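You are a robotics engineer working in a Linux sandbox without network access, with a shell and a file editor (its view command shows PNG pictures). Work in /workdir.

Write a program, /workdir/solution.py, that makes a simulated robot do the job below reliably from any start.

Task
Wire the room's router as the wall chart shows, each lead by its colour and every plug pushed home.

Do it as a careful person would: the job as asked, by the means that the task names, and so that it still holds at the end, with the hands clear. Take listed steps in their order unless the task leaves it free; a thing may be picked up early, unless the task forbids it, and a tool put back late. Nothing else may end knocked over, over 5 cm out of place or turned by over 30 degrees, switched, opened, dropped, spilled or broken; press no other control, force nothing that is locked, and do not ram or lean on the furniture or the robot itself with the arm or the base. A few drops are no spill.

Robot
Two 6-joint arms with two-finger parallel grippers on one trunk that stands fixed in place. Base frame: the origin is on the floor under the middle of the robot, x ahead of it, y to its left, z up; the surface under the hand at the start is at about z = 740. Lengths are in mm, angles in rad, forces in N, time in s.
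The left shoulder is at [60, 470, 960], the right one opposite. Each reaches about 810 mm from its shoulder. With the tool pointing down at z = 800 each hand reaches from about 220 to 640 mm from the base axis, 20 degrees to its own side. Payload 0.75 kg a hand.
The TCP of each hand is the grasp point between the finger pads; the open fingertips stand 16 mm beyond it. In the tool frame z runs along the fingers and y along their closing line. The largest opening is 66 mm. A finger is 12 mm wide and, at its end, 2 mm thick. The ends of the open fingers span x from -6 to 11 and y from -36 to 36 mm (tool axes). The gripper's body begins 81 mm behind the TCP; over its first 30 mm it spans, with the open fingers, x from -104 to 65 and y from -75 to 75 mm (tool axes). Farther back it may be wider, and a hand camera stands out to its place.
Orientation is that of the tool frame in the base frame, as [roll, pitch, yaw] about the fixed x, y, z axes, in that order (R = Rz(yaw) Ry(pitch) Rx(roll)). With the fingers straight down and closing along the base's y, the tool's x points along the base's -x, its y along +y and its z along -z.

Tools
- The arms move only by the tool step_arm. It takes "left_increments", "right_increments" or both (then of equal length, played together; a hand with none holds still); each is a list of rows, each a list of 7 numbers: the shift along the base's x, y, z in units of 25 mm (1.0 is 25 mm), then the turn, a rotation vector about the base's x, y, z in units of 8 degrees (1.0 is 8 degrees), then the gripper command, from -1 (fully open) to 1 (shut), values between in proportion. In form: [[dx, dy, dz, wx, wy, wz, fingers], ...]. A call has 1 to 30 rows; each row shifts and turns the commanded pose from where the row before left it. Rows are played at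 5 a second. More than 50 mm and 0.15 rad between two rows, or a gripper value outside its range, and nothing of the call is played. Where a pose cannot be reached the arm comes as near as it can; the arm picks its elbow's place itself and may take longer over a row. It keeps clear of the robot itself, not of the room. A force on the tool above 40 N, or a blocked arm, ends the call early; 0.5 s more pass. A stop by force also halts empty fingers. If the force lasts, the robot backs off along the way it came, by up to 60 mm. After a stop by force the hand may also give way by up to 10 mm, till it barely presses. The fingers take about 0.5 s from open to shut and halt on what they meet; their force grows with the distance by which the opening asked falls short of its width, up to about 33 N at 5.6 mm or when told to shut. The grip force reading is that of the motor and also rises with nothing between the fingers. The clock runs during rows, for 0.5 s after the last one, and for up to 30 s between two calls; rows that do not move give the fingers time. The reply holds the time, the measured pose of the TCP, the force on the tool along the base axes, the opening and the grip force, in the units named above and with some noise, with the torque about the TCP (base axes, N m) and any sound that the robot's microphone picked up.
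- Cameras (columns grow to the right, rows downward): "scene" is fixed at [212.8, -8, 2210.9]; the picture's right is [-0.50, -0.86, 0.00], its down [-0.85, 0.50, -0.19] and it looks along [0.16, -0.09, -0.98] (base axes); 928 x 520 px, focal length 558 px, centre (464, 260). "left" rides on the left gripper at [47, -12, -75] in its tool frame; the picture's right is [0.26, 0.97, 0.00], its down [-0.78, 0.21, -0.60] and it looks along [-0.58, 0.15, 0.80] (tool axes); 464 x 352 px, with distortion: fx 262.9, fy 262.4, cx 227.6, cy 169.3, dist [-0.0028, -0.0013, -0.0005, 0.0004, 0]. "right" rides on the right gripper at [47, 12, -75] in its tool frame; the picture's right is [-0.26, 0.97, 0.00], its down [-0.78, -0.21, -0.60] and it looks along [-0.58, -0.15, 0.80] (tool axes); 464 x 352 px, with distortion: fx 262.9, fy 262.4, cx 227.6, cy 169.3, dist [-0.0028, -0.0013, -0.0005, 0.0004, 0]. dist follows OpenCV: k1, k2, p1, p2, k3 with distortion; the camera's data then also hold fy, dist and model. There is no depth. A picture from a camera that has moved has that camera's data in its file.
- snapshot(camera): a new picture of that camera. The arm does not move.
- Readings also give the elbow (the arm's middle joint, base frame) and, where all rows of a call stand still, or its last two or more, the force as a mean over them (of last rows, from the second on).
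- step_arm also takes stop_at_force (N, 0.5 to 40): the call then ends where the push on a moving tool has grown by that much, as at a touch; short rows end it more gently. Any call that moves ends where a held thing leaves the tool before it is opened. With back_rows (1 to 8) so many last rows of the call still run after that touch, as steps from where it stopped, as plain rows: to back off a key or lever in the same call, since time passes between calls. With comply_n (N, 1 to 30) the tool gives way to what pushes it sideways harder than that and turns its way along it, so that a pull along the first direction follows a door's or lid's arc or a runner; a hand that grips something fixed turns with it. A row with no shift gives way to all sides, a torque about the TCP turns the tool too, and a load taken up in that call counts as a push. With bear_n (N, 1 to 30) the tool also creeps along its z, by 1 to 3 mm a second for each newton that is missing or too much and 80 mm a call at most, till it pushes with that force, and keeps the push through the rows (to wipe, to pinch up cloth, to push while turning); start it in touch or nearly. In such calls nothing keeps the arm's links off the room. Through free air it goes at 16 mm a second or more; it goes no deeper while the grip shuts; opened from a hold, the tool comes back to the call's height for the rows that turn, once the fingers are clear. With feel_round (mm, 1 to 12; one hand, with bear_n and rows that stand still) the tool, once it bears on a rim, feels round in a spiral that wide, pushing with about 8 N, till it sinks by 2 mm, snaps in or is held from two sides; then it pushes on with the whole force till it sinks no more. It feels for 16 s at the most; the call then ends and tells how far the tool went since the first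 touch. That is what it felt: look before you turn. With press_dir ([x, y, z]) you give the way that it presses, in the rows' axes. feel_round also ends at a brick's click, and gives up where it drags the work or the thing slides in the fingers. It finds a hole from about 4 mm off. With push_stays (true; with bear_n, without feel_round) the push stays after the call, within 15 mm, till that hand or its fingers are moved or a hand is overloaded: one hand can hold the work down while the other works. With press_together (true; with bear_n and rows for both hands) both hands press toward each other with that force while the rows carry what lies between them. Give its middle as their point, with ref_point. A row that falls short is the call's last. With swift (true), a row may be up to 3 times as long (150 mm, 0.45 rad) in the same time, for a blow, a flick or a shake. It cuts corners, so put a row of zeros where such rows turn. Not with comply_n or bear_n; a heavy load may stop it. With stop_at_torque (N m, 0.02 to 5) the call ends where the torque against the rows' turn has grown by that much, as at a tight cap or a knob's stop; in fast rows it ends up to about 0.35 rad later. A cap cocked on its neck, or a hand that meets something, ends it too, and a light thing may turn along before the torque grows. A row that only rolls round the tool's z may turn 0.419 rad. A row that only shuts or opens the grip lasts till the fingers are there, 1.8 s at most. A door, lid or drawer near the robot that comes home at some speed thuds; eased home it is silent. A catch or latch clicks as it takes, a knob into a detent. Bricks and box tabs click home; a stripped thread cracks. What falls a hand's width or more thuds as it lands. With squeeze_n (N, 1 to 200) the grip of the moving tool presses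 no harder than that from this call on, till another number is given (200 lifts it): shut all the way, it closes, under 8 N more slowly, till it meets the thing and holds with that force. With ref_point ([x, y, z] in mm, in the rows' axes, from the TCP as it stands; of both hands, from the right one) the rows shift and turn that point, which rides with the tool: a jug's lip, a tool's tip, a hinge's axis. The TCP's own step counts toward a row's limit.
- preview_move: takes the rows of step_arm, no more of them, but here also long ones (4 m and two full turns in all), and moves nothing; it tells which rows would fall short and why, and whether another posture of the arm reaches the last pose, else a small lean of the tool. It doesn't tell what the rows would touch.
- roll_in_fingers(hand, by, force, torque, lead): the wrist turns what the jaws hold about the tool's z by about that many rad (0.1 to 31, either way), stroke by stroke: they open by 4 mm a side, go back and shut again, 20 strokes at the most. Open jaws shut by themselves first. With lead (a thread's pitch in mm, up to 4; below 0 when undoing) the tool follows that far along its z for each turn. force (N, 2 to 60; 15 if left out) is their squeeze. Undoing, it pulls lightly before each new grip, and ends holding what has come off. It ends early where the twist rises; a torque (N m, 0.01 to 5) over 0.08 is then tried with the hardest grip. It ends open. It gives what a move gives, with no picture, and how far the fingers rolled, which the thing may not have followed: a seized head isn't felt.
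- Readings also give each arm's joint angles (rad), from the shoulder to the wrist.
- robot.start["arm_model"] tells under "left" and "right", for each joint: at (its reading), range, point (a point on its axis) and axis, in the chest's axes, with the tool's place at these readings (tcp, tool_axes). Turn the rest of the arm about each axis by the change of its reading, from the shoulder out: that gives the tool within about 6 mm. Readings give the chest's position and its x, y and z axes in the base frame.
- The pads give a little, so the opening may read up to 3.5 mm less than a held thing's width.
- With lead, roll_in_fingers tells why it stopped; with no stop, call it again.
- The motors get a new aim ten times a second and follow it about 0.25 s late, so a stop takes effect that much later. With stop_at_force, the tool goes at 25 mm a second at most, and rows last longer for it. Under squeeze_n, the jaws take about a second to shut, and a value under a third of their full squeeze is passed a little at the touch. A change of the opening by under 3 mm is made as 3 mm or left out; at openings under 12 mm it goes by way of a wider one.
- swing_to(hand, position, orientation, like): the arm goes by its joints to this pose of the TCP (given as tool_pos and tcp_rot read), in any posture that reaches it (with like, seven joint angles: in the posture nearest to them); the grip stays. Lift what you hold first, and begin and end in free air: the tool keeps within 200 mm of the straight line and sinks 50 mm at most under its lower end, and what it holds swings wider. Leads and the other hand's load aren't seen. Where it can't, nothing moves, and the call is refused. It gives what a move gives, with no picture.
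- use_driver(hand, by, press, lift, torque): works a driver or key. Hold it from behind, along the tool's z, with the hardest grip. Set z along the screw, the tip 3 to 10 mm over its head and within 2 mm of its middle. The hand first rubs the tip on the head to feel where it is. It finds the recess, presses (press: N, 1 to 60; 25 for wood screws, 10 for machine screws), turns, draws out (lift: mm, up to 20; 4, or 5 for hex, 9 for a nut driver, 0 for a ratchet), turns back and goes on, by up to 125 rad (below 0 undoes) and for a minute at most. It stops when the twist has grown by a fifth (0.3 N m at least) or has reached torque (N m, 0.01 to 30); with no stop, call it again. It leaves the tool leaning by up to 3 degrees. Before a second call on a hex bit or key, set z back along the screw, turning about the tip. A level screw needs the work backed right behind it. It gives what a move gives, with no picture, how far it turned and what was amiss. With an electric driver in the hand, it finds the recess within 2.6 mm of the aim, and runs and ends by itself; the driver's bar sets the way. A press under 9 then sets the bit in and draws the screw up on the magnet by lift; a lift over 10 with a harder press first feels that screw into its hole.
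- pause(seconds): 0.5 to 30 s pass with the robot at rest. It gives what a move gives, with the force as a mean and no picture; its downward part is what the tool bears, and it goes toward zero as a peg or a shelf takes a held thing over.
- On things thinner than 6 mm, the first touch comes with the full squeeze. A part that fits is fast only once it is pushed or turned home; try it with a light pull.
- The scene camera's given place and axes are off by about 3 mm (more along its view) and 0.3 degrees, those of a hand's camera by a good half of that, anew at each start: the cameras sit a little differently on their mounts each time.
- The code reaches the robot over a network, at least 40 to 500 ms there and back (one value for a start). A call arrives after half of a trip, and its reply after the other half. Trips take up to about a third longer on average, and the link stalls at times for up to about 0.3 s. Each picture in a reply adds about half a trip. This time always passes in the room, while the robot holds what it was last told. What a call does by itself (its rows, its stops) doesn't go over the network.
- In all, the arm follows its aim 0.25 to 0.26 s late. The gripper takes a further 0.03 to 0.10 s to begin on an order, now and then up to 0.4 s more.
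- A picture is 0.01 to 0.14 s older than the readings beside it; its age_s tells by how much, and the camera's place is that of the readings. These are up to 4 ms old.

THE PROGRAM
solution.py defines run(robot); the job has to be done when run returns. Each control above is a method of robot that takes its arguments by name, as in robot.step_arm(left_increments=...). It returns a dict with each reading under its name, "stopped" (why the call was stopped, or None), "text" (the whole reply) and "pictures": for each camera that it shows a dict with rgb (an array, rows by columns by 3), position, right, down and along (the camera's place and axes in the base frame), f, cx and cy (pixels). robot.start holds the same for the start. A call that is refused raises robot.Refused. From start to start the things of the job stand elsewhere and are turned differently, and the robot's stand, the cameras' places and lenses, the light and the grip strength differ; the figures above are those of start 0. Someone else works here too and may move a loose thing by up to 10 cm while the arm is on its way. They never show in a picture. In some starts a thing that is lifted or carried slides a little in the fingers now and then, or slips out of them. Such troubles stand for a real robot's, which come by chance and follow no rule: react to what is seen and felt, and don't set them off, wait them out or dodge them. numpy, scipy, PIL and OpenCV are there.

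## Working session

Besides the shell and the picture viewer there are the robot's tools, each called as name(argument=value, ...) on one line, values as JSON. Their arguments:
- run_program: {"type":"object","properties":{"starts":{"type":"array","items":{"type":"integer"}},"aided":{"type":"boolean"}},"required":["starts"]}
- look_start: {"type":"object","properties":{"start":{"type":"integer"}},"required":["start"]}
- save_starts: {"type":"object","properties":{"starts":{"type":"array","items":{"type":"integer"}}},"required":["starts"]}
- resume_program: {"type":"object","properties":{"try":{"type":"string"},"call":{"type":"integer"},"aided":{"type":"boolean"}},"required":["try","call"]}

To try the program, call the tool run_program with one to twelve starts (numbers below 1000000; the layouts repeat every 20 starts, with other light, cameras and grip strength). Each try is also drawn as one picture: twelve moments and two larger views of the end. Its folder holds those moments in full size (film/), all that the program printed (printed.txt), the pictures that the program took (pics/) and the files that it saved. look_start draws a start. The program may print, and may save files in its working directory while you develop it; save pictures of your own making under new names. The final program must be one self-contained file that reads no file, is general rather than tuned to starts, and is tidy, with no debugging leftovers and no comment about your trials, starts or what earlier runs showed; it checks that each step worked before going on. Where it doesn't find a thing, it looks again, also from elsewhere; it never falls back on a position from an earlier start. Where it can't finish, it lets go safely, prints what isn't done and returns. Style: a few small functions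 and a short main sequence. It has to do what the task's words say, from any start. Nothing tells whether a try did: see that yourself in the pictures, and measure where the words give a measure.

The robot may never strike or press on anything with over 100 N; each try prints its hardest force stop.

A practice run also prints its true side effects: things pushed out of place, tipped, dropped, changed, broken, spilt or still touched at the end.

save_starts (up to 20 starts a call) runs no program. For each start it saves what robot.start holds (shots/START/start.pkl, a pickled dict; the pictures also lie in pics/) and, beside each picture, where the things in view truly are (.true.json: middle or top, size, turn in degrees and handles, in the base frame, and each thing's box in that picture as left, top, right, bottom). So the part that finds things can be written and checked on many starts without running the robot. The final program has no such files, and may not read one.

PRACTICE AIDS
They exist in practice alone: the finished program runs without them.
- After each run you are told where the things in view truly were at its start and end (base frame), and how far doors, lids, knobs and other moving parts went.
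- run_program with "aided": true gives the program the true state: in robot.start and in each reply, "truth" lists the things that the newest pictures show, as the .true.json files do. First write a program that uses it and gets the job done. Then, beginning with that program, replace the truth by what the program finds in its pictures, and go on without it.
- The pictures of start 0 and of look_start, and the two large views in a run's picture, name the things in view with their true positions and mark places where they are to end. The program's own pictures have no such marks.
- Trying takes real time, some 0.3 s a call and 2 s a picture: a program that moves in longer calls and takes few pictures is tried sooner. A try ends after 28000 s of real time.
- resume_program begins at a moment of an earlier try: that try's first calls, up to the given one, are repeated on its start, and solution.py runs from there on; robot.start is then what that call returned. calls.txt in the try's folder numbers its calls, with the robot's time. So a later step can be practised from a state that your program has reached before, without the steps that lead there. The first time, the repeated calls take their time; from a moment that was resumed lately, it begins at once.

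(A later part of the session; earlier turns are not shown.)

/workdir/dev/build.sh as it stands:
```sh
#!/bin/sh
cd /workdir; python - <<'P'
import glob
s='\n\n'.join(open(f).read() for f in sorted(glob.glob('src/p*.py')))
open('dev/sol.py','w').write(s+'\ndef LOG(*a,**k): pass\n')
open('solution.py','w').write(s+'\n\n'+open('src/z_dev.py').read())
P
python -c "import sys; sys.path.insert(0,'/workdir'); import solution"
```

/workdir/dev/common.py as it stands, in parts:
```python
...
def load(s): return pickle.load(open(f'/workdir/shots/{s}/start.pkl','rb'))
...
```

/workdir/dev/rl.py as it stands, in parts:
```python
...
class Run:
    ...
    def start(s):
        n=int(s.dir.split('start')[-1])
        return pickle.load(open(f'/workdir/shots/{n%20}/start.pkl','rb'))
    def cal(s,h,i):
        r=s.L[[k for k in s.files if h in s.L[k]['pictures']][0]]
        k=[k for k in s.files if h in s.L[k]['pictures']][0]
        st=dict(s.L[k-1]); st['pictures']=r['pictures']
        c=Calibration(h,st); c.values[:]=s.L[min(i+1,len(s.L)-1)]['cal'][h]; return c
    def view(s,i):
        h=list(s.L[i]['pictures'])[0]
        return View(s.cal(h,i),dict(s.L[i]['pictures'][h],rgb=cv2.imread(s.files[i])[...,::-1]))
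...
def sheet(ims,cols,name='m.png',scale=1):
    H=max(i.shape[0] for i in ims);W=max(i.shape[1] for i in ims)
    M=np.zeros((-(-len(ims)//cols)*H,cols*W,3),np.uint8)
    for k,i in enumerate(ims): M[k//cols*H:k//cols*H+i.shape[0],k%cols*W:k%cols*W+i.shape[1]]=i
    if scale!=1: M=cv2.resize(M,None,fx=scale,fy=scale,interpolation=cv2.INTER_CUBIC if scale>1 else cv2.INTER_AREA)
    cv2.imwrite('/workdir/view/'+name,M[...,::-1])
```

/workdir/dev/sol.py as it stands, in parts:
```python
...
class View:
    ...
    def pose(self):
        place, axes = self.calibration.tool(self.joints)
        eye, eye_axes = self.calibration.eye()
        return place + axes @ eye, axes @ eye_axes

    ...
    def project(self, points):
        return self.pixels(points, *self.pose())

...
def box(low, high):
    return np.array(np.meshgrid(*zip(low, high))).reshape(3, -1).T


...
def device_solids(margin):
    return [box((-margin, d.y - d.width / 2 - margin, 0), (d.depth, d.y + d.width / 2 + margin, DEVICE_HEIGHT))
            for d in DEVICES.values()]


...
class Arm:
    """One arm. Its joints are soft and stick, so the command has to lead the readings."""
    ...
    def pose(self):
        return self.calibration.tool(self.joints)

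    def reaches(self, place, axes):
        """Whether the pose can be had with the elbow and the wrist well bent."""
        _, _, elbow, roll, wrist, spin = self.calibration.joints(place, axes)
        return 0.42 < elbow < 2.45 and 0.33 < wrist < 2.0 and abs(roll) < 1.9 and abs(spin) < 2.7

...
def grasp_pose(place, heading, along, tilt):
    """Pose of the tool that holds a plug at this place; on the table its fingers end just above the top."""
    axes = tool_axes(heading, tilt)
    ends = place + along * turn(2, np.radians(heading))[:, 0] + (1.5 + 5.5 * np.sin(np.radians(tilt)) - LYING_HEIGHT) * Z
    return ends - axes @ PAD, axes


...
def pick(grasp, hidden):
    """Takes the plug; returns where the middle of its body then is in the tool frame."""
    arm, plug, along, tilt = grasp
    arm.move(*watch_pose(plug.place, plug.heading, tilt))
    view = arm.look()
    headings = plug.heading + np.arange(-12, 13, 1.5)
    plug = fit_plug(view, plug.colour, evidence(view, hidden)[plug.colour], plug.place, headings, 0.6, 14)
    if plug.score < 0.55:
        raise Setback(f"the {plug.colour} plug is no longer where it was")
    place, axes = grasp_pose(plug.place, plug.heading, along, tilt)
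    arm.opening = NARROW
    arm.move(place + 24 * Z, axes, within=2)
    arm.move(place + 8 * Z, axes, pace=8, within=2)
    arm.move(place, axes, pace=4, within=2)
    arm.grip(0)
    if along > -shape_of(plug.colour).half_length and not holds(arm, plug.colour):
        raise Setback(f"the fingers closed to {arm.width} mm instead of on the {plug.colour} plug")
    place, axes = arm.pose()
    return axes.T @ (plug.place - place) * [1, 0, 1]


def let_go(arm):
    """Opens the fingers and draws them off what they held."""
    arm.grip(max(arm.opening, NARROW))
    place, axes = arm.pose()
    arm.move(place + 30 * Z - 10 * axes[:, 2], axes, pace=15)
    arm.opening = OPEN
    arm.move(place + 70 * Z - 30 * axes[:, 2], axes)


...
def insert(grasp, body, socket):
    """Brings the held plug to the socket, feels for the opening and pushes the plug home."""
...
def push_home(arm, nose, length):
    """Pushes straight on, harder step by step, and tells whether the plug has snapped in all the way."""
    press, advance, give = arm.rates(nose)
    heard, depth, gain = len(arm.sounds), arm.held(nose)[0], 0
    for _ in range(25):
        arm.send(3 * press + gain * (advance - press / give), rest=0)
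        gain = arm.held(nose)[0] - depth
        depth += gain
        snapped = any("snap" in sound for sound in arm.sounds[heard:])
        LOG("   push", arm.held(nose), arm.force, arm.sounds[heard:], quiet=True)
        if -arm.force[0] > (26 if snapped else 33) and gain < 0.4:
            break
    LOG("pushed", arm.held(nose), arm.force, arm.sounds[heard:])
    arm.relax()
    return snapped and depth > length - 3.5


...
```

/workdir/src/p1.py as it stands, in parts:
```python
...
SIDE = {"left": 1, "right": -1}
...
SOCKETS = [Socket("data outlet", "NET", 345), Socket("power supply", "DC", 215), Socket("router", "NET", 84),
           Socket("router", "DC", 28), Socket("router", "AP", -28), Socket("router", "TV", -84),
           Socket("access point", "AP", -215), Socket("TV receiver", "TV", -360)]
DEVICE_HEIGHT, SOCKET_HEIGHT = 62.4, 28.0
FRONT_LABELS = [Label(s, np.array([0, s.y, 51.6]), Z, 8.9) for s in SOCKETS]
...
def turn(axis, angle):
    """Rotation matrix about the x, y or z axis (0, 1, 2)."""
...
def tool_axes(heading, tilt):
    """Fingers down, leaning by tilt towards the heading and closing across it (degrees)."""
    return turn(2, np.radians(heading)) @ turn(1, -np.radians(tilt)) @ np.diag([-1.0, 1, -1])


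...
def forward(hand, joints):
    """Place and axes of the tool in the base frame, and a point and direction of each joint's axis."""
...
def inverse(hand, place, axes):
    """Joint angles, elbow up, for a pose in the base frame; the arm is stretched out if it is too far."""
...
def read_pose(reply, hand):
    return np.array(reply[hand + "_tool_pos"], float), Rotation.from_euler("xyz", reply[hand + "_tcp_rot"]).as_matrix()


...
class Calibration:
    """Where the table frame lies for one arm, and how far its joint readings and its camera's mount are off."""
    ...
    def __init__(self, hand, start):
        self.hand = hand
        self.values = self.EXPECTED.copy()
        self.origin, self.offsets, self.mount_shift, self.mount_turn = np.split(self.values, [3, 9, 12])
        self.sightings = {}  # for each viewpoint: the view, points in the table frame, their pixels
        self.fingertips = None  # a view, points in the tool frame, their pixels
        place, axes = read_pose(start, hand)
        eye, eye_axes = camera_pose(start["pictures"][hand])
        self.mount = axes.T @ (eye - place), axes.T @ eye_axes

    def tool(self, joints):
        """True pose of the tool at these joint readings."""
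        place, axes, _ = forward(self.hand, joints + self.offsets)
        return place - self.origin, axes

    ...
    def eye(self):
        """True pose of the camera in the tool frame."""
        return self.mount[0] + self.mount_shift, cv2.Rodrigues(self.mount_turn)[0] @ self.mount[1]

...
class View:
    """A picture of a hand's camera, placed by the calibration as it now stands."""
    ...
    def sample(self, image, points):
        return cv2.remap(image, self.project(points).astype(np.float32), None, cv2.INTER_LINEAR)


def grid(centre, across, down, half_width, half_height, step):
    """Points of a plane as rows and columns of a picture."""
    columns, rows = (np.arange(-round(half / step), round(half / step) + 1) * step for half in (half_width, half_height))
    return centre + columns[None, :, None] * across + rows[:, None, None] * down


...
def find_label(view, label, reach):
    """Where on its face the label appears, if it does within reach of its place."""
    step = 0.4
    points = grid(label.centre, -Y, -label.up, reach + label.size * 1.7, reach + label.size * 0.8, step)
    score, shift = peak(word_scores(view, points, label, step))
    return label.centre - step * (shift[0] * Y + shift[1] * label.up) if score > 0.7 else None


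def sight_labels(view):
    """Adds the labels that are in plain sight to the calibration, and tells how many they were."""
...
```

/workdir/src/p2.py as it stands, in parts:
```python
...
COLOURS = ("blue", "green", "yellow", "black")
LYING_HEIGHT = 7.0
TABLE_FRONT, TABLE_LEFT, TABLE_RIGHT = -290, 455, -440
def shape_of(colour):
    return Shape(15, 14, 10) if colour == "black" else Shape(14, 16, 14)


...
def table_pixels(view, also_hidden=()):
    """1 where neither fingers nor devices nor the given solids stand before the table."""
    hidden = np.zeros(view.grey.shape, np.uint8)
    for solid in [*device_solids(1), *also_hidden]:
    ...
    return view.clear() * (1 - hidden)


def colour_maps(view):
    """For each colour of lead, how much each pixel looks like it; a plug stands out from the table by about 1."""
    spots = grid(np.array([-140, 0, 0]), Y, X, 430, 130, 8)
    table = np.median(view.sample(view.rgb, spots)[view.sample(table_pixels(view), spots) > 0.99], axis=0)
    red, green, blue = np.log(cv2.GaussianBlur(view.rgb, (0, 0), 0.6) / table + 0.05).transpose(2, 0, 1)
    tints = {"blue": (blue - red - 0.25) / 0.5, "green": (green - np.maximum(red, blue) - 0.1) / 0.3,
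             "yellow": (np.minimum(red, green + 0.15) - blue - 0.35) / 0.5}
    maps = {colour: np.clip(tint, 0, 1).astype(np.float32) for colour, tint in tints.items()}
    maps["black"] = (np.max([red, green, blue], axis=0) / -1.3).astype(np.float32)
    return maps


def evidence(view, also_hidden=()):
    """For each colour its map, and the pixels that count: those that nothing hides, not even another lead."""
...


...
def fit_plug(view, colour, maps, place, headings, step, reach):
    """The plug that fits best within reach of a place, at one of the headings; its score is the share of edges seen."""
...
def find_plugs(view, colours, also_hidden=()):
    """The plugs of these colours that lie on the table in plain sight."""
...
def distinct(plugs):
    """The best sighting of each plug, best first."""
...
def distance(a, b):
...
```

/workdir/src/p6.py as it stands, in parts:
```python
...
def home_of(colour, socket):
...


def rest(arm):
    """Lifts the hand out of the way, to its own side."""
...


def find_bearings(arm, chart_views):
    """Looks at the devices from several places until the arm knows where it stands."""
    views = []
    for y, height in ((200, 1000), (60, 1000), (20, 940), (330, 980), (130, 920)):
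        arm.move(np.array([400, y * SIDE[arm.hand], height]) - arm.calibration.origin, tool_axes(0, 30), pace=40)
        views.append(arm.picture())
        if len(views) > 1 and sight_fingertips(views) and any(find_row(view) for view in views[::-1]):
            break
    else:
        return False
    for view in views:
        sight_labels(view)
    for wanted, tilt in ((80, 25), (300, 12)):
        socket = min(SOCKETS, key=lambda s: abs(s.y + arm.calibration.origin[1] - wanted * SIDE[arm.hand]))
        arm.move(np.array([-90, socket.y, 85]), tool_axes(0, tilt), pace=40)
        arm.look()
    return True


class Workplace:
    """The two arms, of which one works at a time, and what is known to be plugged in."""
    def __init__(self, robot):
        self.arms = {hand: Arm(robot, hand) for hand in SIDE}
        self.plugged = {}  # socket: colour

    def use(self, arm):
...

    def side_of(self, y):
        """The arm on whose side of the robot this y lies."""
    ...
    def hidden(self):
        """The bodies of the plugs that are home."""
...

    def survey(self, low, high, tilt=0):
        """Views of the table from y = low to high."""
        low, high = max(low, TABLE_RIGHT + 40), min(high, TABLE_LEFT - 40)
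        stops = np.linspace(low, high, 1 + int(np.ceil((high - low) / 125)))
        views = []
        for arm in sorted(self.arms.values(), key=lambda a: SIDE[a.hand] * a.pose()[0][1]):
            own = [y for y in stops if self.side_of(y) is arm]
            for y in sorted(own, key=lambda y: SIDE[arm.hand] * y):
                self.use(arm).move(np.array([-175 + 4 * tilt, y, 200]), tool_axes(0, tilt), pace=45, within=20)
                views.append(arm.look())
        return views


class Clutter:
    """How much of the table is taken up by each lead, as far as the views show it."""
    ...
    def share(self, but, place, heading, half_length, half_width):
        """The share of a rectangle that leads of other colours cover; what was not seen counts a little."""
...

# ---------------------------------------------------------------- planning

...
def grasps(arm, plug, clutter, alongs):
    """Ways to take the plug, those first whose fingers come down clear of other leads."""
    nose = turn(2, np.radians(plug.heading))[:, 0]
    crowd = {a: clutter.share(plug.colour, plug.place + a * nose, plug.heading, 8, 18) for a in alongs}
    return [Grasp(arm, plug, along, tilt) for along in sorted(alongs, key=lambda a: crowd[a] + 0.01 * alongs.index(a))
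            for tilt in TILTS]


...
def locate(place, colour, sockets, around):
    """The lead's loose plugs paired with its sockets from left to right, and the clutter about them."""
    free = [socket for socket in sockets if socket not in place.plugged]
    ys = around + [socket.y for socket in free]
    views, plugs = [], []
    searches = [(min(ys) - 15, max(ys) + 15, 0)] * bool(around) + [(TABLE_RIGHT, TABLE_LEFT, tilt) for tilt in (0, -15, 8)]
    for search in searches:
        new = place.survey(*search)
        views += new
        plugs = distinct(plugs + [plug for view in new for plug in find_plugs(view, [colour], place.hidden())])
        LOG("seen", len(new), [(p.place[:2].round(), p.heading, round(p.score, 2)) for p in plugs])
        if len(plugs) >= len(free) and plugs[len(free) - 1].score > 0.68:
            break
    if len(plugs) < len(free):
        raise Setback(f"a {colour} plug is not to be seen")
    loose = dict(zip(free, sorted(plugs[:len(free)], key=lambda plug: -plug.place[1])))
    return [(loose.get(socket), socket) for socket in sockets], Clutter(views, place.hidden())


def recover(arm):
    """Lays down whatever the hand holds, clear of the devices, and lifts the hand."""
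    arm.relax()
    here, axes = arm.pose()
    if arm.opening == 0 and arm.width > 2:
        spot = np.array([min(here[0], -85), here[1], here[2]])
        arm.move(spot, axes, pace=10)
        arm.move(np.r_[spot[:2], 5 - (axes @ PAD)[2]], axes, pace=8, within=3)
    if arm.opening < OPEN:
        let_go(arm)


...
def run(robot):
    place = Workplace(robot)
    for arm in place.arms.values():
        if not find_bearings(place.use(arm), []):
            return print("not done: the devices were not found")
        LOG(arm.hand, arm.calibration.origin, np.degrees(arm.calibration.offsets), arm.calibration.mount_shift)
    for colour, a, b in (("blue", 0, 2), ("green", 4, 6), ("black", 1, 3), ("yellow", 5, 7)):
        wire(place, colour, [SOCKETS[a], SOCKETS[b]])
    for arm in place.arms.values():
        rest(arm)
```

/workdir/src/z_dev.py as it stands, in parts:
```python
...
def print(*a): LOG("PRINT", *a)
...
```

```bash
cd /workdir
cd dev; python - <<'E'
from rl import *
import types
st=pickle.load(open('/workdir/shots/0/start.pkl','rb'))
A=Arm(types.SimpleNamespace(start=st),'right')
ys=list(range(120,-581,-20))
print('        '+' '.join('%4d'%y for y in ys[:12]))
for hd in (45,20,0,-20,-45,-70):
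  for x in (-60,-100,-140,-180):
    o=[]
    for y in ys:
        T=[t for t in range(-15,51,5) if A.reaches(*grasp_pose(np.array([x,y,7.]),hd,-3,t))]
        o.append('%d:%d'%(min(T),max(T)) if T else '-')
    print(hd,x,' '.join(o[:12]),'..',' '.join(o[14::4]))
print('socket',[(y,[t for t in range(-15,51,5) if all(A.reaches(*grasp_pose(np.array([x,y,28.]),0,-3,t)) for x in (-14,-60))]) for y in ys[3:9]+ys[10::4]])
print(ys[14::4])
E
```

```text
         120  100   80   60   40   20    0  -20  -40  -60  -80 -100
45 -60 40:45 30:40 25:40 20:35 20:35 15:30 10:30 5:30 0:30 0:25 -5:25 -10:25 .. -15:20 -15:20 -15:35 -15:40 -15:45 -15:50
45 -100 30:40 25:40 20:35 15:35 10:30 5:30 5:30 0:25 -5:25 -10:25 -15:20 -15:20 .. -15:20 -15:15 -15:15 -15:35 -15:40 -15:45
45 -140 25:40 20:40 15:35 10:35 5:30 0:30 -5:25 -10:25 -10:25 -15:20 -15:20 -15:20 .. -15:15 -15:10 -15:10 -15:30 -15:35 -15:40
45 -180 20:50 15:50 10:35 5:35 0:30 -5:30 -10:25 -15:25 -15:20 -15:20 -15:20 -15:15 .. -15:15 -15:10 -15:5 -15:5 -15:30 -15:35
20 -60 50:50 40:50 35:50 25:50 20:50 15:50 10:50 5:50 0:50 -5:50 -5:45 -10:45 .. -15:25 -15:15 -15:15 -15:15 -15:15 -15:40
20 -100 40:50 35:50 25:50 20:50 15:50 10:50 5:50 0:50 -5:50 -10:50 -15:45 -15:45 .. -15:20 -15:15 -15:10 -15:10 -15:10 -15:35
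20 -140 35:50 25:50 20:50 10:50 5:50 0:50 -5:50 -10:50 -15:50 -15:50 -15:45 -15:45 .. -15:20 -15:10 -15:10 -15:5 -15:5 -15:30
20 -180 25:50 20:50 10:50 5:50 0:50 -5:50 -10:50 -15:50 -15:50 -15:50 -15:50 -15:45 .. -15:35 -15:10 -15:5 -15:5 -15:5 -15:30
0 -60 - - - 45:50 30:50 20:50 15:50 5:50 0:50 -5:50 -10:50 -15:50 .. -15:50 -15:40 -15:15 -15:15 -15:10 -15:15
0 -100 - - 45:50 30:50 20:50 10:50 5:50 -5:50 -10:50 -15:50 -15:50 -15:50 .. -15:50 -15:40 -15:15 -15:10 -15:10 -15:10
0 -140 - - 30:50 20:50 10:50 0:50 -5:50 -15:50 -15:50 -15:50 -15:50 -15:50 .. -15:50 -15:40 -15:10 -15:5 -15:5 -15:5
0 -180 - 40:50 20:50 5:50 0:50 -10:50 -15:50 -15:50 -15:50 -15:50 -15:50 -15:50 .. -15:50 -15:35 -15:5 -15:5 -15:5 -15:5
-20 -60 - - - - - - 30:50 10:50 0:50 -10:50 -15:50 -15:50 .. -15:50 -15:50 -15:45 -15:35 -15:15 -15:15
-20 -100 - - - - - 25:50 5:50 -10:50 -15:50 -15:50 -15:50 -15:50 .. -15:50 -15:50 -15:45 -15:35 -15:10 -15:10
-20 -140 - - - - 25:40 -5:50 -15:50 -15:50 -15:50 -15:50 -15:50 -15:50 .. -15:50 -15:50 -15:40 -15:30 -15:5 -15:5
-20 -180 - - - - -10:50 -15:50 -15:50 -15:50 -15:50 -15:50 -15:50 -15:50 .. -15:50 -15:45 -15:35 -15:5 -15:5 -15:5
-45 -60 - - - - - - - - -15:5 -15:35 -15:50 -15:50 .. -15:50 -15:50 -15:50 -15:50 -15:45 -15:40
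-45 -100 - - - - - - -15:-10 -15:20 -15:35 -15:50 -15:50 -15:50 .. -15:50 -15:50 -15:50 -15:45 -15:40 -15:35
-45 -140 - - - - - -15:5 -15:20 -15:35 -15:50 -15:50 -15:50 -15:50 .. -15:50 -15:50 -15:50 -15:40 -15:35 -15:30
-45 -180 - - - -15:-10 -15:5 -15:20 -15:30 -15:45 -15:50 -15:50 -15:50 -15:50 .. -15:50 -15:50 -15:40 -15:35 -15:30 -15:5
-70 -60 - - - - - - - -15:-10 -15:0 -15:5 -15:15 -15:25 .. -15:50 -15:50 -15:50 -15:50 -15:50 -15:50
-70 -100 - - - - - -15:-10 -15:-5 -15:5 -15:10 -15:20 -15:25 -15:35 .. -15:50 -15:50 -15:50 -15:50 -15:50 -15:45
-70 -140 - - - -15:-15 -15:-10 -15:0 -15:5 -15:15 -15:20 -15:30 -15:35 -15:45 .. -15:50 -15:50 -15:50 -15:50 -15:40 -15:40
-70 -180 - - -15:-15 -15:-5 -15:0 -15:5 -15:15 -15:20 -15:30 -15:35 -15:45 -15:50 .. -15:50 -15:50 -15:45 -15:40 -15:35 -15:30
socket [(60, []), (40, [45, 50]), (20, [35, 40, 45, 50]), (0, [25, 30, 35, 40, 45, 50]), (-20, [20, 25, 30, 35, 40, 45, 50]), (-40, [15, 20, 25, 30, 35, 40, 45, 50]), (-80, [5, 10, 15, 20, 25, 30, 35, 40, 45, 50]), (-160, [-10, -5, 0, 5, 10, 15, 20, 25, 30, 35, 40, 45, 50]), (-240, [-15, -10, -5, 0, 5, 10, 15, 20, 25, 30, 35, 40, 45]), (-320, [-15, -10, -5, 0, 5, 10, 15, 20]), (-400, [-15, -10, -5, 0, 5, 10, 15]), (-480, [-15, -10, -5, 0, 5, 10, 15]), (-560, [-15, -10, -5, 0, 5, 10, 15])]
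[-160, -240, -320, -400, -480, -560]
```

```bash
cd /workdir; python - <<'E'
import sys; sys.path.insert(0,'dev')
from rl import *
R=Run('011_start0'); ims=[]
c=[(i,R.view(i)) for i in R.files if 1620<i<1645 or 10<i<32]
for i,v in c:
    p=v.project(np.array([90,-215,120.]))
    if 60<p[0]<400 and 20<p[1]<330 and len(ims)<4:
        im=np.ascontiguousarray(np.clip(v.rgb*220/np.percentile(v.rgb,97),0,255).astype(np.uint8))
        for so in [box((82,-240,0),(94,-190,140))]+device_solids(0)[3:4]:
            for a in so:
                for b in so:
                    if (a!=b).sum()==1: cv2.line(im,tuple((v.project(a)*16).astype(int)),tuple((v.project(b)*16).astype(int)),(255,0,0),1,cv2.LINE_AA,4)
        ims.append(np.ascontiguousarray(im[::-1,::-1])); print(i,v.pose()[0])
sheet(ims,2,scale=1.3)
E
```

```text
13 [-202.6 -186.6  301.9]
21 [-224.5   78.   276.2]
23 [-224.9  -37.5  280.7]
25 [-225.7 -156.6  282.5]
```

View /workdir/view/m.png

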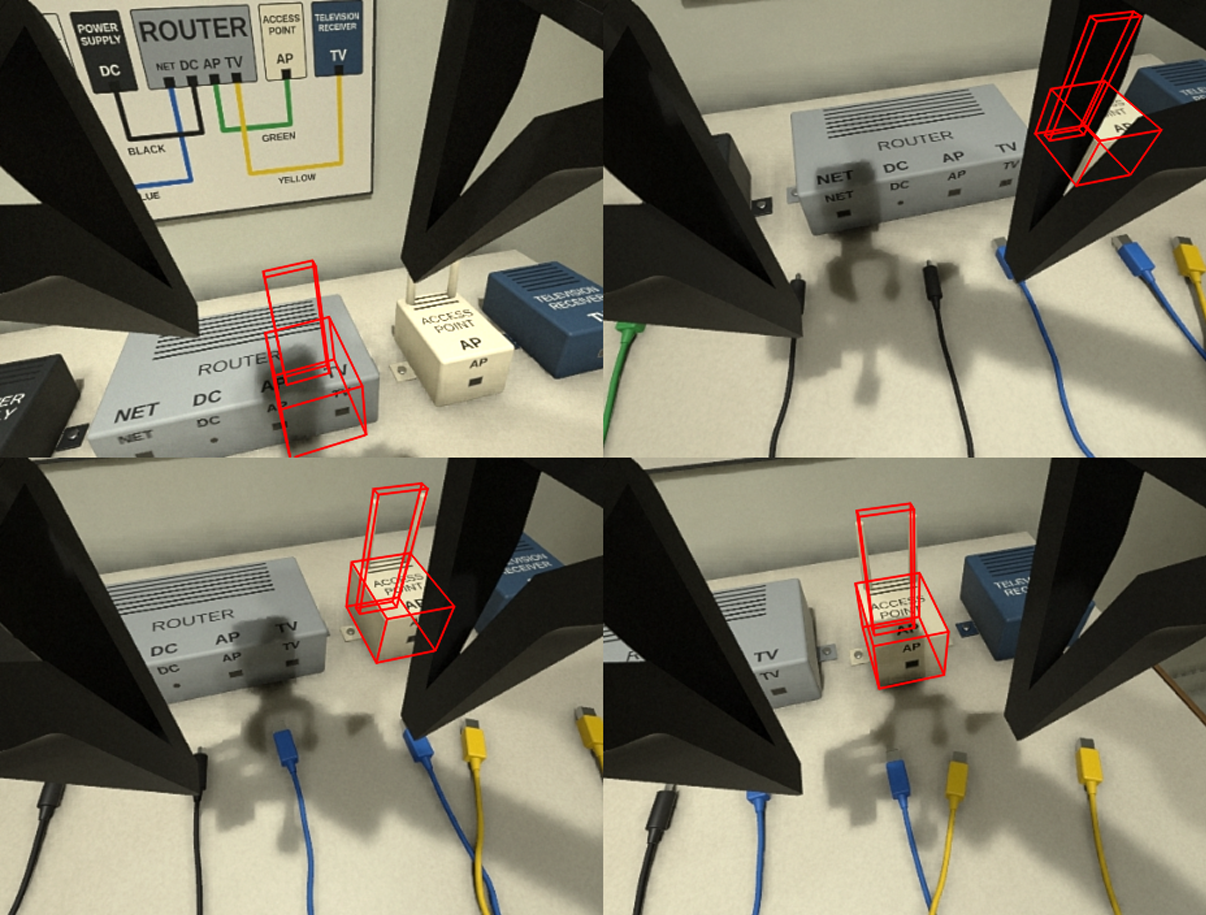

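```bash
cd /workdir; cp -r src dev/src_v1; python - <<'E'
import re
p=open('src/p1.py').read()
p=p.replace("""        self.fingertips = None  # a view, points in the tool frame, their pixels
""","""        self.fingertips = None  # a view, points in the tool frame, their pixels
        self.white = np.full(3, 180.0)  # the table's colour in this camera
""")
open('src/p1.py','w').write(p)
p=open('src/p2.py').read()
p=p.replace('''def colour_maps(view):
    """For each colour of lead, how much each pixel looks like it; a plug stands out from the table by about 1."""
    spots = grid(np.array([-140, 0, 0]), Y, X, 430, 130, 8)
    table = np.median(view.sample(view.rgb, spots)[view.sample(table_pixels(view), spots) > 0.99], axis=0)
    red, green, blue = np.log(cv2.GaussianBlur(view.rgb, (0, 0), 0.6) / table + 0.05).transpose(2, 0, 1)
''','''def balance_white(view):
    spots = grid(np.array([-140, 0, 0]), Y, X, 430, 130, 8)
    table = view.sample(view.rgb, spots)[view.sample(table_pixels(view), spots) > 0.99]
    if len(table) > 100:
        view.calibration.white = np.median(table, axis=0)


def colour_maps(view):
    """For each colour of lead, how much each pixel looks like it; a plug stands out from the table by about 1."""
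    red, green, blue = np.log(cv2.GaussianBlur(view.rgb, (0, 0), 0.6) / view.calibration.white + 0.05).transpose(2, 0, 1)
''')
open('src/p2.py','w').write(p)
E
cat > src/p3.py <<'E'
# ---------------------------------------------------------------- moving

OPEN, NARROW = 66.0, 28.0


class Setback(Exception):
    """A step did not work out; the table is looked over anew."""


class Arm:
    """One arm. Its joints are soft and stick, so the command has to lead the readings."""
    SLACK = np.array([0.0015, 0.0155, 0.009, 0.002, 0.003, 0.001])  # rad that a moving joint trails its command
    STIFFNESS = np.array([78, 350, 300, 62, 150, 12]) * 1000  # N mm / rad

    def __init__(self, robot, hand):
        self.robot, self.hand = robot, hand
        self.calibration = Calibration(hand, robot.start)
        self.joints = inverse(hand, *read_pose(robot.start, hand))
        self.lead = np.zeros(6)
        self.opening = self.width = OPEN
        self.force = np.zeros(3)
        self.sounds = []

    def pose(self):
        return self.calibration.tool(self.joints)

    def held(self, point):
        """Where a point of the tool frame is."""
        place, axes = self.pose()
        return place + axes @ point

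    def reaches(self, place, axes):
        """Whether the pose can be had with the elbow and the wrist well bent."""
        _, _, elbow, roll, wrist, spin = self.calibration.joints(place, axes)
        return 0.42 < elbow < 2.45 and 0.33 < wrist < 2.0 and abs(roll) < 1.9 and abs(spin) < 2.7

    def send(self, change, pace=30, rest=1):
        """Changes the commanded joint angles, the tool going straight and at most so many mm a row."""
        aim = self.joints + self.lead
        (here, axes, _), (there, new_axes, _) = forward(self.hand, aim), forward(self.hand, aim + change)
        whole = np.r_[(there - here) / 25, Rotation.from_matrix(new_axes @ axes.T).as_rotvec(degrees=True) / 8]
        count = 1 + int(np.pi / 2 * max(np.linalg.norm(whole[:3]) * 25 / pace, np.linalg.norm(whole[3:]) / 0.9))
        shares = [*np.diff(-np.cos(np.linspace(0, np.pi, count + 1))) / 2, *[0] * rest]
        rows = [[*(whole * share).tolist(), 1 - 2 * self.opening / OPEN] for share in shares]
        self.lead = self.lead + change
        for first in range(0, len(rows), 30):
            self.take(self.robot.step_arm(**{self.hand + "_increments": rows[first:first + 30]}))

    def take(self, reply):
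        joints = inverse(self.hand, *read_pose(reply, self.hand))
        self.lead, self.joints = self.lead - (joints - self.joints), joints
        self.width, self.force = reply[self.hand + "_width"], np.array(reply[self.hand + "_ft_force"])
        self.sounds += [line for line in reply["text"].splitlines() if line.startswith("heard")]
        if reply["stopped"]:
            self.lead = np.zeros(6)
            raise Setback(f"the {self.hand} arm was stopped: {reply['stopped']}")

    def step_to(self, place, axes, pace=30):
        """One go at a pose, with each joint's slack taken up; none is turned back for a trifle."""
        way = self.calibration.joints(place, axes) - self.joints
        idle = (way * self.lead < 0) & (abs(way) < self.SLACK / 8)
        self.send(np.where(idle, 0, way + np.sign(way) * self.SLACK - self.lead), pace)

    def move(self, place, axes, pace=30, within=8.0):
        """Goes to a pose in free air."""
        for _ in range(3):
            self.step_to(place, axes, pace)
            self.lead = np.clip(self.lead, -self.SLACK, self.SLACK)
            if np.linalg.norm(self.pose()[0] - place) < within:
                break

    def press(self, point, line, axes, force):
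        """Presses a held point along x with about this force, keeping it on the line; returns the x that it gets to."""
        place, now, hinges = forward(self.hand, self.joints + self.calibration.offsets)
        motion = np.array([np.r_[np.cross(axis, place + now @ point - pivot), axis] for pivot, axis in hinges]).T
        slack = np.sign(np.linalg.solve(motion, np.eye(6)[0])) * self.SLACK
        way = self.calibration.joints(np.r_[self.held(point)[0], line[1:]] - axes @ point, axes) - self.joints
        self.send(way + slack + force * motion[0] / self.STIFFNESS - self.lead, pace=8, rest=0)
        LOG("   push", force, self.held(point) - line, self.force)
        return self.held(point)[0]

    def relax(self):
        """Takes the command back to where the arm is, so that it no longer presses."""
        self.send(-self.lead, pace=10)

    def grip(self, opening):
        self.opening = opening
        self.send(np.zeros(6), rest=4)

    def picture(self):
        return View(self.calibration, self.robot.snapshot(camera=self.hand)["pictures"][self.hand])

    def look(self):
        """A picture with the fingers open, which also refines the calibration."""
        view = self.picture()
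        sight_labels(view)
        balance_white(view)
        return view
E
cat > src/p5.py <<'E'
# ---------------------------------------------------------------- handling a plug

PAD = np.array([1.5, 0, 16.5])  # the middle of the fingers' ends, in the tool frame
WATCHED = np.array([-22, 0, 90])  # where a thing shows well between the open fingers, in the tool frame
AERIALS = box((78, -245, 0), (220, -185, 145))
CARRY_HEIGHT = 70


class Grasp:
    """A way to hold a plug from above and behind: by a place along it (from its body's middle) and at a tilt."""

    def __init__(self, arm, plug, along, tilt):
        self.arm, self.plug, self.along, self.tilt = arm, plug, along, tilt
        self.colour, self.shape = plug.colour, shape_of(plug.colour)
        self.level = tool_axes(0, tilt)
        ends = 2.0 + 5.5 * abs(np.sin(np.radians(tilt)))  # their height over the table
        self.body = PAD - self.level.T @ [along, 0, ends - LYING_HEIGHT]  # the body's middle in the tool frame

    def pose(self, place, heading=0):
        """The tool's pose when the plug is at this place."""
        axes = tool_axes(heading, self.tilt)
        return place - axes @ self.body, axes

    def watch_pose(self):
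        axes = tool_axes(self.plug.heading, self.tilt)
        return self.plug.place - axes @ WATCHED, axes

    def nose(self):
        return self.body + self.level.T @ X * (self.shape.half_length + self.shape.nose)

    def can_hold_at(self, place, heading=0):
        pose = self.pose(place, heading)
        return self.arm.reaches(*pose) and clears_devices(*pose, NARROW)

    def can_take(self):
        return (self.can_hold_at(self.plug.place, self.plug.heading)
                and self.arm.reaches(*self.watch_pose()) and clears_devices(*self.watch_pose(), OPEN))

    def check(self):
        by_body = self.along > -self.shape.half_length
        if not (-3.5 < self.arm.width - self.shape.width < 1 if by_body else 1 < self.arm.width < 10):
            raise Setback(f"the fingers are {self.arm.width} mm apart, so the {self.colour} plug is not between them")


def clears_devices(place, axes, opening):
    """Whether the fingers and the gripper's body keep off the devices."""
    slices = [(16.5 - h, -4 - 0.16 * h, 7 + 0.25 * h, opening / 2 + 2 + 0.45 * h) for h in range(0, 51, 10)]
    slices += [(z, -22, 30, opening / 2 + 50) for z in (-42, -60)] + [(z, -104, 65, 75) for z in (-81, -111)]
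    hand = np.array([[x, share * side, z] for z, *xs, side in slices for x in xs for share in np.linspace(-1, 1, 7)])
    points = place + hand @ axes.T
    return not any(((points > solid.min(axis=0)) & (points < solid.max(axis=0) + 4 * Z)).all(axis=1).any()
                   for solid in [*device_solids(3), AERIALS])


def come_down(grasp, place, heading):
    """Lowers the hand in ever shorter steps, so that it lands gently and where it should."""
    place, axes = grasp.pose(place, heading)
    slope = Z - 0.3 * turn(2, np.radians(heading))[:, 0]
    for height, within in ((26, 7), (12, 4), (4, 4), (0, 4)):
        grasp.arm.move(place + height * slope, axes, pace=4 + height / 2, within=within)
        LOG("   down", height, axes.T @ (grasp.arm.pose()[0] - place - height * slope), grasp.arm.force)


def pick(grasp, hidden):
    """Looks at the plug once more from nearby and takes it."""
    arm, plug = grasp.arm, grasp.plug
    arm.move(*grasp.watch_pose())
    view = arm.look()
    headings = plug.heading + np.arange(-12, 13, 1.5)
    near = fit_plug(view, plug.colour, evidence(view, hidden)[plug.colour], plug.place, headings, 0.6, 12)
    LOG("watch", near.place - plug.place, near.heading - plug.heading, round(near.score, 2), round(plug.score, 2))
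    if near.score < 0.55 * plug.score:
        raise Setback(f"the {plug.colour} plug is no longer where it was")
    arm.opening = NARROW
    come_down(grasp, near.place, near.heading)
    arm.grip(0)
    grasp.check()
    place, axes = arm.pose()
    grasp.body = axes.T @ (near.place - place) * [1, 0, 1]
    LOG("took", arm.width, grasp.body)


def carry(grasp, spot, heading=0):
    """Takes the held plug over the other leads to above a spot."""
    here, axes = grasp.arm.pose()
    lifted = np.array([min(here[0] - 10, -50), here[1], grasp.pose(LYING_HEIGHT * Z)[0][2] + CARRY_HEIGHT])
    grasp.arm.move(lifted, axes, pace=20, within=15)
    grasp.arm.move(*grasp.pose(np.r_[spot[:2], LYING_HEIGHT + CARRY_HEIGHT], heading), pace=20, within=15)


def let_go(arm):
    """Opens the fingers and draws them off what they held."""
    arm.grip(max(arm.opening, NARROW))
    place, axes = arm.pose()
    arm.move(place + 30 * Z - 10 * axes[:, 2], axes, pace=15, within=15)
    arm.opening = OPEN
    arm.move(place + 70 * Z - 30 * axes[:, 2], axes, within=15)


def settle(grasp, spot):
    """Lets the held plug lie down flat on a bare spot of the table, between the fingers, and grips it anew."""
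    arm = grasp.arm
    grasp.body = Grasp(arm, grasp.plug, grasp.along, grasp.tilt).body
    arm.move(*grasp.pose(spot + 26 * Z), pace=10)
    come_down(grasp, spot, 0)
    arm.grip(grasp.shape.width + 4)
    arm.move(*grasp.pose(spot), pace=4)
    arm.grip(0)
    grasp.check()
    place, axes = arm.pose()
    grasp.body = axes.T @ (np.r_[arm.held(grasp.body)[:2], LYING_HEIGHT] - place) * [1, 0, 1]
    arm.move(*grasp.pose(spot + 26 * Z), pace=10)


def line_up(grasp, socket):
    """Holds the plug before the socket and sees exactly where both are; returns the socket's mouth."""
    arm, label = grasp.arm, FRONT_LABELS[SOCKETS.index(socket)]
    mouth = np.array([0, socket.y, SOCKET_HEIGHT])
    for gap in (30, 18):
        arm.move(mouth + gap * (0.15 * Z - X) - grasp.level @ grasp.nose(), grasp.level, pace=gap / 2, within=5)
    view = arm.picture()
    tint = colour_maps(view)[grasp.colour]
    plug = fit_plug(view, grasp.colour, (tint, np.ones_like(tint)), arm.held(grasp.body), [0], 0.4, 14)
    found = find_label(view, label, 4)
    LOG("held", plug.place - arm.held(grasp.body), round(plug.score, 2), "label", None if found is None else found - label.centre)
    if plug.score < 0.4:
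        raise Setback(f"the {grasp.colour} plug does not sit well between the fingers")
    grasp.body = grasp.body + arm.pose()[1].T @ (plug.place - arm.held(grasp.body))
    return mouth if found is None else mouth + found - label.centre


def likeliest(misses, expected):
    """The offset (y, z) at which the socket most likely takes the nose, after it missed at these."""
    offsets = np.stack(np.meshgrid(*[np.arange(-6, 6.1, 0.25)] * 2, indexing="ij"), axis=-1)
    odds = (1 + (((offsets - expected) / [0.8, 1.4]) ** 2).sum(axis=-1) / 4) ** -3.0
    for miss in misses:
        odds *= np.where(abs(offsets - miss).max(axis=-1) < 0.9, 0.1, 1)
    return offsets.reshape(-1, 2)[cv2.GaussianBlur(odds, (0, 0), 3).argmax()]


def poke(grasp, aim):
    """Brings the nose up to the device in short steps and presses lightly; returns where it met it and got to."""
    arm, nose = grasp.arm, grasp.nose()
    for gap in (11, 6):
        arm.move(aim + gap * (0.15 * Z - X) - grasp.level @ nose, grasp.level, pace=4, within=np.inf)
    met = arm.held(nose)
    for _ in range(8):
        before = arm.held(nose)
        arm.step_to(np.r_[before[0] + 2.2, aim[1:]] - grasp.level @ nose, grasp.level, pace=6)
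        place = arm.held(nose)
        LOG("   creep", place - aim, arm.force)
        met = place if place[0] < 2 else met
        if place[0] > 2 or (place[0] > -4 and place[0] - before[0] < 0.8):
            break
    return met, [arm.press(nose, met, grasp.level, force) for force in (3, 6)][-1]


def push_home(grasp, line):
    """Pushes straight on, harder step by step, and tells whether the plug has snapped in all the way."""
    arm, heard, home = grasp.arm, len(grasp.arm.sounds), False
    for force in (9, 12, 15, 18, 20, 22, 24, 26, 28):
        was_home = home
        depth = arm.press(grasp.nose(), line, grasp.level, force)
        home = any("snap" in sound for sound in arm.sounds[heard:]) and depth > grasp.shape.nose - 3
        if was_home or -arm.force[0] > 34:
            break
    LOG("pushed", force, arm.held(grasp.nose()) - line, arm.force, arm.sounds[heard:])
    return home


def insert(grasp, socket):
    """Feels for the socket's opening with the held plug; tells whether the plug has gone home."""
    arm, mouth = grasp.arm, line_up(grasp, socket)
    misses, front = [], 1.0
    for _ in range(6):
        # A nose that meets the front later than it should is nearer to the camera than it seemed, and so higher.
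        aim = mouth + np.r_[0, likeliest(misses, [0, 0.6 * (1.0 - front)])]
        met, depth = poke(grasp, aim)
        LOG("poke", aim - mouth, met - mouth, "depth", depth.round(1))
        home = depth > front + 1.8 and push_home(grasp, met)
        arm.relax()
        if home:
            return True
        front = min(front, depth) if misses else depth
        misses.append((met - mouth)[1:])
        arm.move(aim + 18 * (0.15 * Z - X) - grasp.level @ grasp.nose(), grasp.level, pace=8)
        grasp.check()
    return False
E
python - <<'E'
p=open('/workdir/src/p6.py').read()
head=p[:p.index('# ---------------------------------------------------------------- planning')]
head=head.replace("def find_bearings(arm, chart_views):","def find_bearings(arm):")
open('/workdir/src/p6.py','w').write(head.rstrip()+'\n')
E
cat > src/p7.py <<'E'
# ---------------------------------------------------------------- planning

End = namedtuple("End", "plug socket goal anchor side")  # goal: a y; anchor: the other plug's place; side: 1 if left

SPAN = 320  # the farthest that the two plugs of a lead are laid apart
TILTS = (20, 25, 15, 30, 10, 35, 5, 40, 0, -10)
ANYWHERE = (TABLE_RIGHT + 45, TABLE_LEFT - 45)


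def strain(end, spot):
    """By how much the lead would be too taut, or crossed, with this end at the spot."""
    return max(distance(spot, end.anchor) - SPAN, 0) + max(50 - end.side * (spot[1] - end.anchor[1]), 0)


def grasps(arm, plug, clutter, alongs):
    """Ways to take the plug, those first whose fingers come down clear of other leads."""
    nose = turn(2, np.radians(plug.heading))[:, 0]
    crowd = {a: clutter.share(plug.colour, plug.place + a * nose, plug.heading, 8, 18) for a in alongs}
    ways = [Grasp(arm, plug, along, tilt) for along in sorted(alongs, key=lambda a: crowd[a] + 0.01 * alongs.index(a))
            for tilt in TILTS]
    return [grasp for grasp in ways if grasp.can_take()]


def plan_insertion(place, ends, clutter):
    """A grasp that takes a loose plug straight to its socket."""
    for end in ends:
        home = home_of(end.plug.colour, end.socket)
        if end.goal == end.socket.y and strain(end, home) == 0:
            for grasp in grasps(place.side_of(end.goal), end.plug, clutter, (-3, -8, 2)):
                if all(grasp.can_hold_at(home + offset) for offset in (0 * X, -45 * X, 50 * Z - 45 * X)):
                    return grasp, end.socket
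    return None


def plan_carry(place, ends, clutter):
    """The grasp, free spot and heading that bring one plug nearest to its goal without straining the lead."""
    def cost(end, spot):
        arm = place.side_of(end.goal)
        beyond = SIDE[arm.hand] * (spot[1] + arm.calibration.origin[1]) < 5 + 0.4 * (spot[0] + 150)
        return abs(spot[1] - end.goal) + 0.2 * abs(spot[0] + 90) + 150 * (beyond and abs(spot[1] - end.goal) > 40)

    options = []
    for end in ends:
        now = cost(end, end.plug.place) + 60 * (strain(end, end.goal * Y) == 0)
        for spot in grid(np.array([-110, sum(ANYWHERE) / 2, LYING_HEIGHT]), Y, X, np.ptp(ANYWHERE) / 2, 50, 10).reshape(-1, 3):
            heading = np.clip(0.15 * (spot[1] - end.plug.place[1]), -30, 30)
            if strain(end, spot) < 30:
                crowd = clutter.share(end.plug.colour, spot, heading, 30, 20)
                options.append((cost(end, spot) + 1200 * crowd + 10 * strain(end, spot) - now, end, spot, heading))
    able = {(end.side, arm): grasps(arm, end.plug, clutter, (-3, -8, 2)) or grasps(arm, end.plug, clutter, (-20, -32))
            for end in ends for arm in place.arms.values()}
    for _, end, spot, heading in sorted(options, key=lambda option: option[0]):
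        for arm in sorted(place.arms.values(), key=lambda arm: arm is not place.side_of(spot[1])):
            if SIDE[arm.hand] * (spot[1] + arm.calibration.origin[1]) > -110:
                for grasp in able[end.side, arm]:
                    if grasp.can_hold_at(spot, heading) and grasp.can_hold_at(spot + CARRY_HEIGHT * Z, heading):
                        return grasp, spot, heading
    raise Setback(f"the {ends[0].plug.colour} lead lies out of reach")


def bare_spot(grasp, socket, clutter):
    """The freest spot before a socket where the held plug can be set down."""
    spots = grid(np.array([-85, socket.y, LYING_HEIGHT]), Y, X, 30, 40, 10).reshape(-1, 3)
    return min([spot for spot in spots if grasp.can_hold_at(spot)] or [spots[len(spots) // 2]],
               key=lambda spot: 1500 * clutter.share(grasp.colour, spot, 0, 30, 14) + distance(spot, [-60, socket.y, 0]))


def locate(place, colour, count):
    """So many loose plugs of a lead, from left to right, and the views that were taken."""
    views, plugs, around = [], [], place.last_seen[colour]
    searches = [(min(around), max(around), 0)] if around else []
    for search in searches + [(*ANYWHERE, tilt) for tilt in (0, -15, 8)]:
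        new = place.survey(*search)
        views += new
        plugs = distinct(plugs + [plug for view in new for plug in find_plugs(view, [colour], place.hidden())])
        LOG("seen", len(new), [(p.place[:2].round(), p.heading, round(p.score, 2)) for p in plugs])
        if len(plugs) >= count and plugs[count - 1].score > 0.68:
            break
    if len(plugs) < count:
        raise Setback(f"a {colour} plug is not to be seen")
    return sorted(plugs[:count], key=lambda plug: -plug.place[1]), views


def loose_ends(place, colour, plugs, stretch):
    """The ends of a lead that are not yet plugged in or, if their socket is outside the stretch, laid within it."""
    sockets = place.wiring[colour]
    loose = dict(zip([socket for socket in sockets if socket not in place.plugged], plugs))
    ends = []
    for socket, other, side in zip(sockets, sockets[::-1], (1, -1)):
        if socket in loose:
            goal = float(np.clip(socket.y, stretch[0] + 35 * (1 + side), stretch[1] - 35 * (1 - side)))
            anchor = loose[other].place if other in loose else home_of(colour, other)
            ends.append(End(loose[socket], socket, goal, anchor, side))
    waiting = [end.goal != end.socket.y and stretch[0] - 35 < end.plug.place[1] < stretch[1] + 25 for end in ends]
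    return [] if all(waiting) else ends


# ---------------------------------------------------------------- the job

def plug_in(place, grasp, socket, clutter):
    """Puts the held plug home. One that lay on other leads, or misses the socket, is first settled in the grip."""
    spot = bare_spot(grasp, socket, clutter)
    askew = clutter.share(grasp.colour, grasp.plug.place, grasp.plug.heading, 28, 13)
    LOG("askew", round(askew, 3), spot)
    carry(grasp, spot)
    for attempt in range(2):
        if attempt or askew > 0.04:
            settle(grasp, spot)
        if insert(grasp, socket):
            place.plugged[socket] = grasp.colour
            return let_go(grasp.arm)
    raise Setback(f"the {grasp.colour} plug does not find the {socket.word} socket of the {socket.device}")


def advance(place, colour, stretch):
    """Moves one plug of a lead; tells whether there was one to move."""
    free = [socket for socket in place.wiring[colour] if socket not in place.plugged]
    if not free:
        return False
    plugs, views = locate(place, colour, len(free))
    place.last_seen[colour] = [plug.place[1] for plug in plugs]
    ends = loose_ends(place, colour, plugs, stretch)
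    if not ends:
        return False
    wanted = [np.clip(end.goal, end.anchor[1] - SPAN, end.anchor[1] + SPAN) for end in ends] + place.last_seen[colour]
    clutter = Clutter(views + place.survey(min(wanted), max(wanted), beside=views), place.hidden())
    grasp, *goal = plan_insertion(place, ends, clutter) or plan_carry(place, ends, clutter)
    LOG("PLAN", colour, grasp.arm.hand, grasp.plug.place[:2], grasp.plug.heading, grasp.along, grasp.tilt, "->", goal)
    place.use(grasp.arm)
    pick(grasp, place.hidden())
    place.last_seen[colour].remove(grasp.plug.place[1])
    if isinstance(goal[0], Socket):
        plug_in(place, grasp, *goal, clutter)
    else:
        place.last_seen[colour].append(goal[0][1])
        carry(grasp, *goal)
        come_down(grasp, *goal)
        let_go(grasp.arm)
    return True


def recover(arm):
    """Lays down whatever the hand holds, clear of the devices, and lifts the hand."""
    arm.relax()
    here, axes = arm.pose()
    if arm.opening == 0 and arm.width > 1:
        spot = np.array([min(here[0], -85), here[1], here[2]])
        arm.move(spot, axes, pace=10)
        arm.move(np.r_[spot[:2], 7 - (axes @ PAD)[2]], axes, pace=8, within=5)
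    if arm.opening < OPEN:
        let_go(arm)


def walk(place, colour, stretch=ANYWHERE):
    """Walks a lead over the table, a plug at a time, and plugs in the ends whose sockets are within the stretch."""
    for _ in range(14):
        try:
            if not advance(place, colour, stretch):
                return
        except Setback as setback:
            print(setback)
            for arm in place.arms.values():
                recover(arm)


def order_of_work(place):
    """Leads and stretches, in an order in which no lead has to come out from under another.

    Leads that must cross to the right wait at the far left until those of the left half lie beside them.
    """
    plugs = distinct([plug for view in place.survey(*ANYWHERE) for plug in find_plugs(view, COLOURS)])
    way = {}
    for colour, sockets in place.wiring.items():
        place.last_seen[colour] = [plug.place[1] for plug in plugs if plug.colour == colour][:2]
        way[colour] = np.mean([socket.y for socket in sockets]) - np.mean(place.last_seen[colour] or [0])
    leads = sorted(place.wiring, key=lambda colour: abs(way[colour]))
    left = [colour for colour in leads if place.wiring[colour][0].y > 0]
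    right = [colour for colour in leads if colour not in left]
    crossing = [colour for colour in right if way[colour] < -200]
    steps = [(colour, (285, ANYWHERE[1])) for colour in crossing] + [(colour, (-10, 216)) for colour in left if crossing]
    return steps + [(colour, ANYWHERE) for colour in (right + left if crossing else left + right)]


def run(robot):
    place = Workplace(robot)
    for arm in place.arms.values():
        if not find_bearings(place.use(arm)):
            return print("not done: the devices were not found")
        LOG(arm.hand, arm.calibration.origin, np.degrees(arm.calibration.offsets), arm.calibration.mount_shift)
    place.wiring = {c: (SOCKETS[a], SOCKETS[b]) for c, a, b in (("blue", 0, 2), ("green", 4, 6), ("black", 1, 3), ("yellow", 5, 7))}
    for colour, stretch in order_of_work(place):
        LOG("WALK", colour, stretch)
        walk(place, colour, stretch)
    for arm in place.arms.values():
        rest(arm)
E
python - <<'E'
p=open('/workdir/src/p6.py').read()
p=p.replace("""        self.plugged = {}  # socket: colour
""","""        self.wiring = {}  # colour: its two sockets, the left one first
        self.plugged = {}  # socket: colour
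        self.last_seen = {colour: [] for colour in COLOURS}  # the y of each loose plug
""")
p=p.replace('''    def survey(self, low, high, tilt=0):
        """Views of the table from y = low to high."""
        low, high = max(low, TABLE_RIGHT + 40), min(high, TABLE_LEFT - 40)
        stops = np.linspace(low, high, 1 + int(np.ceil((high - low) / 125)))
''','''    def survey(self, low, high, tilt=0, beside=()):
        """Views of the table from y = low to high, except from where the given ones were taken."""
        low, high = max(low - 10, TABLE_RIGHT + 40), min(high + 10, TABLE_LEFT - 40)
        stops = np.linspace(low, high, 1 + int(np.ceil((high - low) / 125)))
        stops = [y for y in stops if all(abs(view.pose()[0][1] - y) > 55 for view in beside)]
''')
open('/workdir/src/p6.py','w').write(p)
E
cat > src/z_dev.py <<'E'
import pickle, traceback
np.set_printoptions(precision=1, suppress=True, linewidth=200, legacy="1.25")
_L = []; _T = []
def LOG(*a):
    _T.append(f"[{_R.n} {_R.t:.0f}] " + " ".join(str(x) for x in a).replace("array", ""))
class _Stop(BaseException): pass
class _Proxy:
    n = 0; t = 0
    def __init__(s, robot): s.robot = robot; s.start = robot.start; s.Refused = robot.Refused
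    def __getattr__(s, name):
        def call(**kw):
            if s.n > 1500: raise _Stop()
            r = getattr(s.robot, name)(**kw); s.n += 1
            s.t = float(r["text"].split("time: ")[1].split()[0]) if "time: " in r["text"] else s.t
            k = {a: b for a, b in r.items() if a != "pictures"}
            if r.get("pictures"): k["pictures"] = {h: dict(p, rgb=None) for h, p in r["pictures"].items()}
            k["call"] = (name, kw); k["cal"] = {h: c.values.copy() for h, c in _C.items()}; k["white"] = {h: c.white for h, c in _C.items()}; _L.append(k)
            ex = [l for l in r["text"].split("\n") if not any(l.startswith(q) for q in ("left", "right", "time", "chest", "taken", "stops so far")) or "reach" in l]
            if ex: LOG("TEXT", ex)
            return r
        return call
_C = {}
_ci = Calibration.__init__
def _init(s, hand, start): _ci(s, hand, start); _C[hand] = s
Calibration.__init__ = _init
_print = print
def print(*a): LOG("PRINT", *a)
_run = run
def run(robot):
    global _R
    _R = _Proxy(robot)
    try: _run(_R)
    except BaseException: LOG("EXC", traceback.format_exc())
    open("log.txt", "w").write("\n".join(_T) + "\n"); pickle.dump(_L, open("log.pkl", "wb"))
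    pickle.dump({k: ({h: dict(p, rgb=None) for h, p in v.items()} if k == "pictures" else v) for k, v in robot.start.items()}, open("st.pkl", "wb"))
    _print("snaps", sum("pushed" in l and "snap" in l for l in _T), "pokes", sum("] poke" in l for l in _T), "plans", sum("PLAN" in l for l in _T), "prints", sum("PRINT" in l for l in _T), "exc", sum("EXC" in l for l in _T), "calls", _R.n)
E
sh dev/build.sh; python - <<'E'
p=open('/workdir/dev/rl.py').read()
p=p.replace("""        n=int(s.dir.split('start')[-1])
""","""        if os.path.exists(s.dir+'/st.pkl'): return pickle.load(open(s.dir+'/st.pkl','rb'))
        n=int(s.dir.split('start')[-1])
""").replace("""['cal'][h]; return c""","""['cal'][h]
        if 'white' in s.L[0]: c.white=s.L[min(i+1,len(s.L)-1)]['white'][h]
        return c""")
open('/workdir/dev/rl.py','w').write(p)
E
```

```text
(no output)
```

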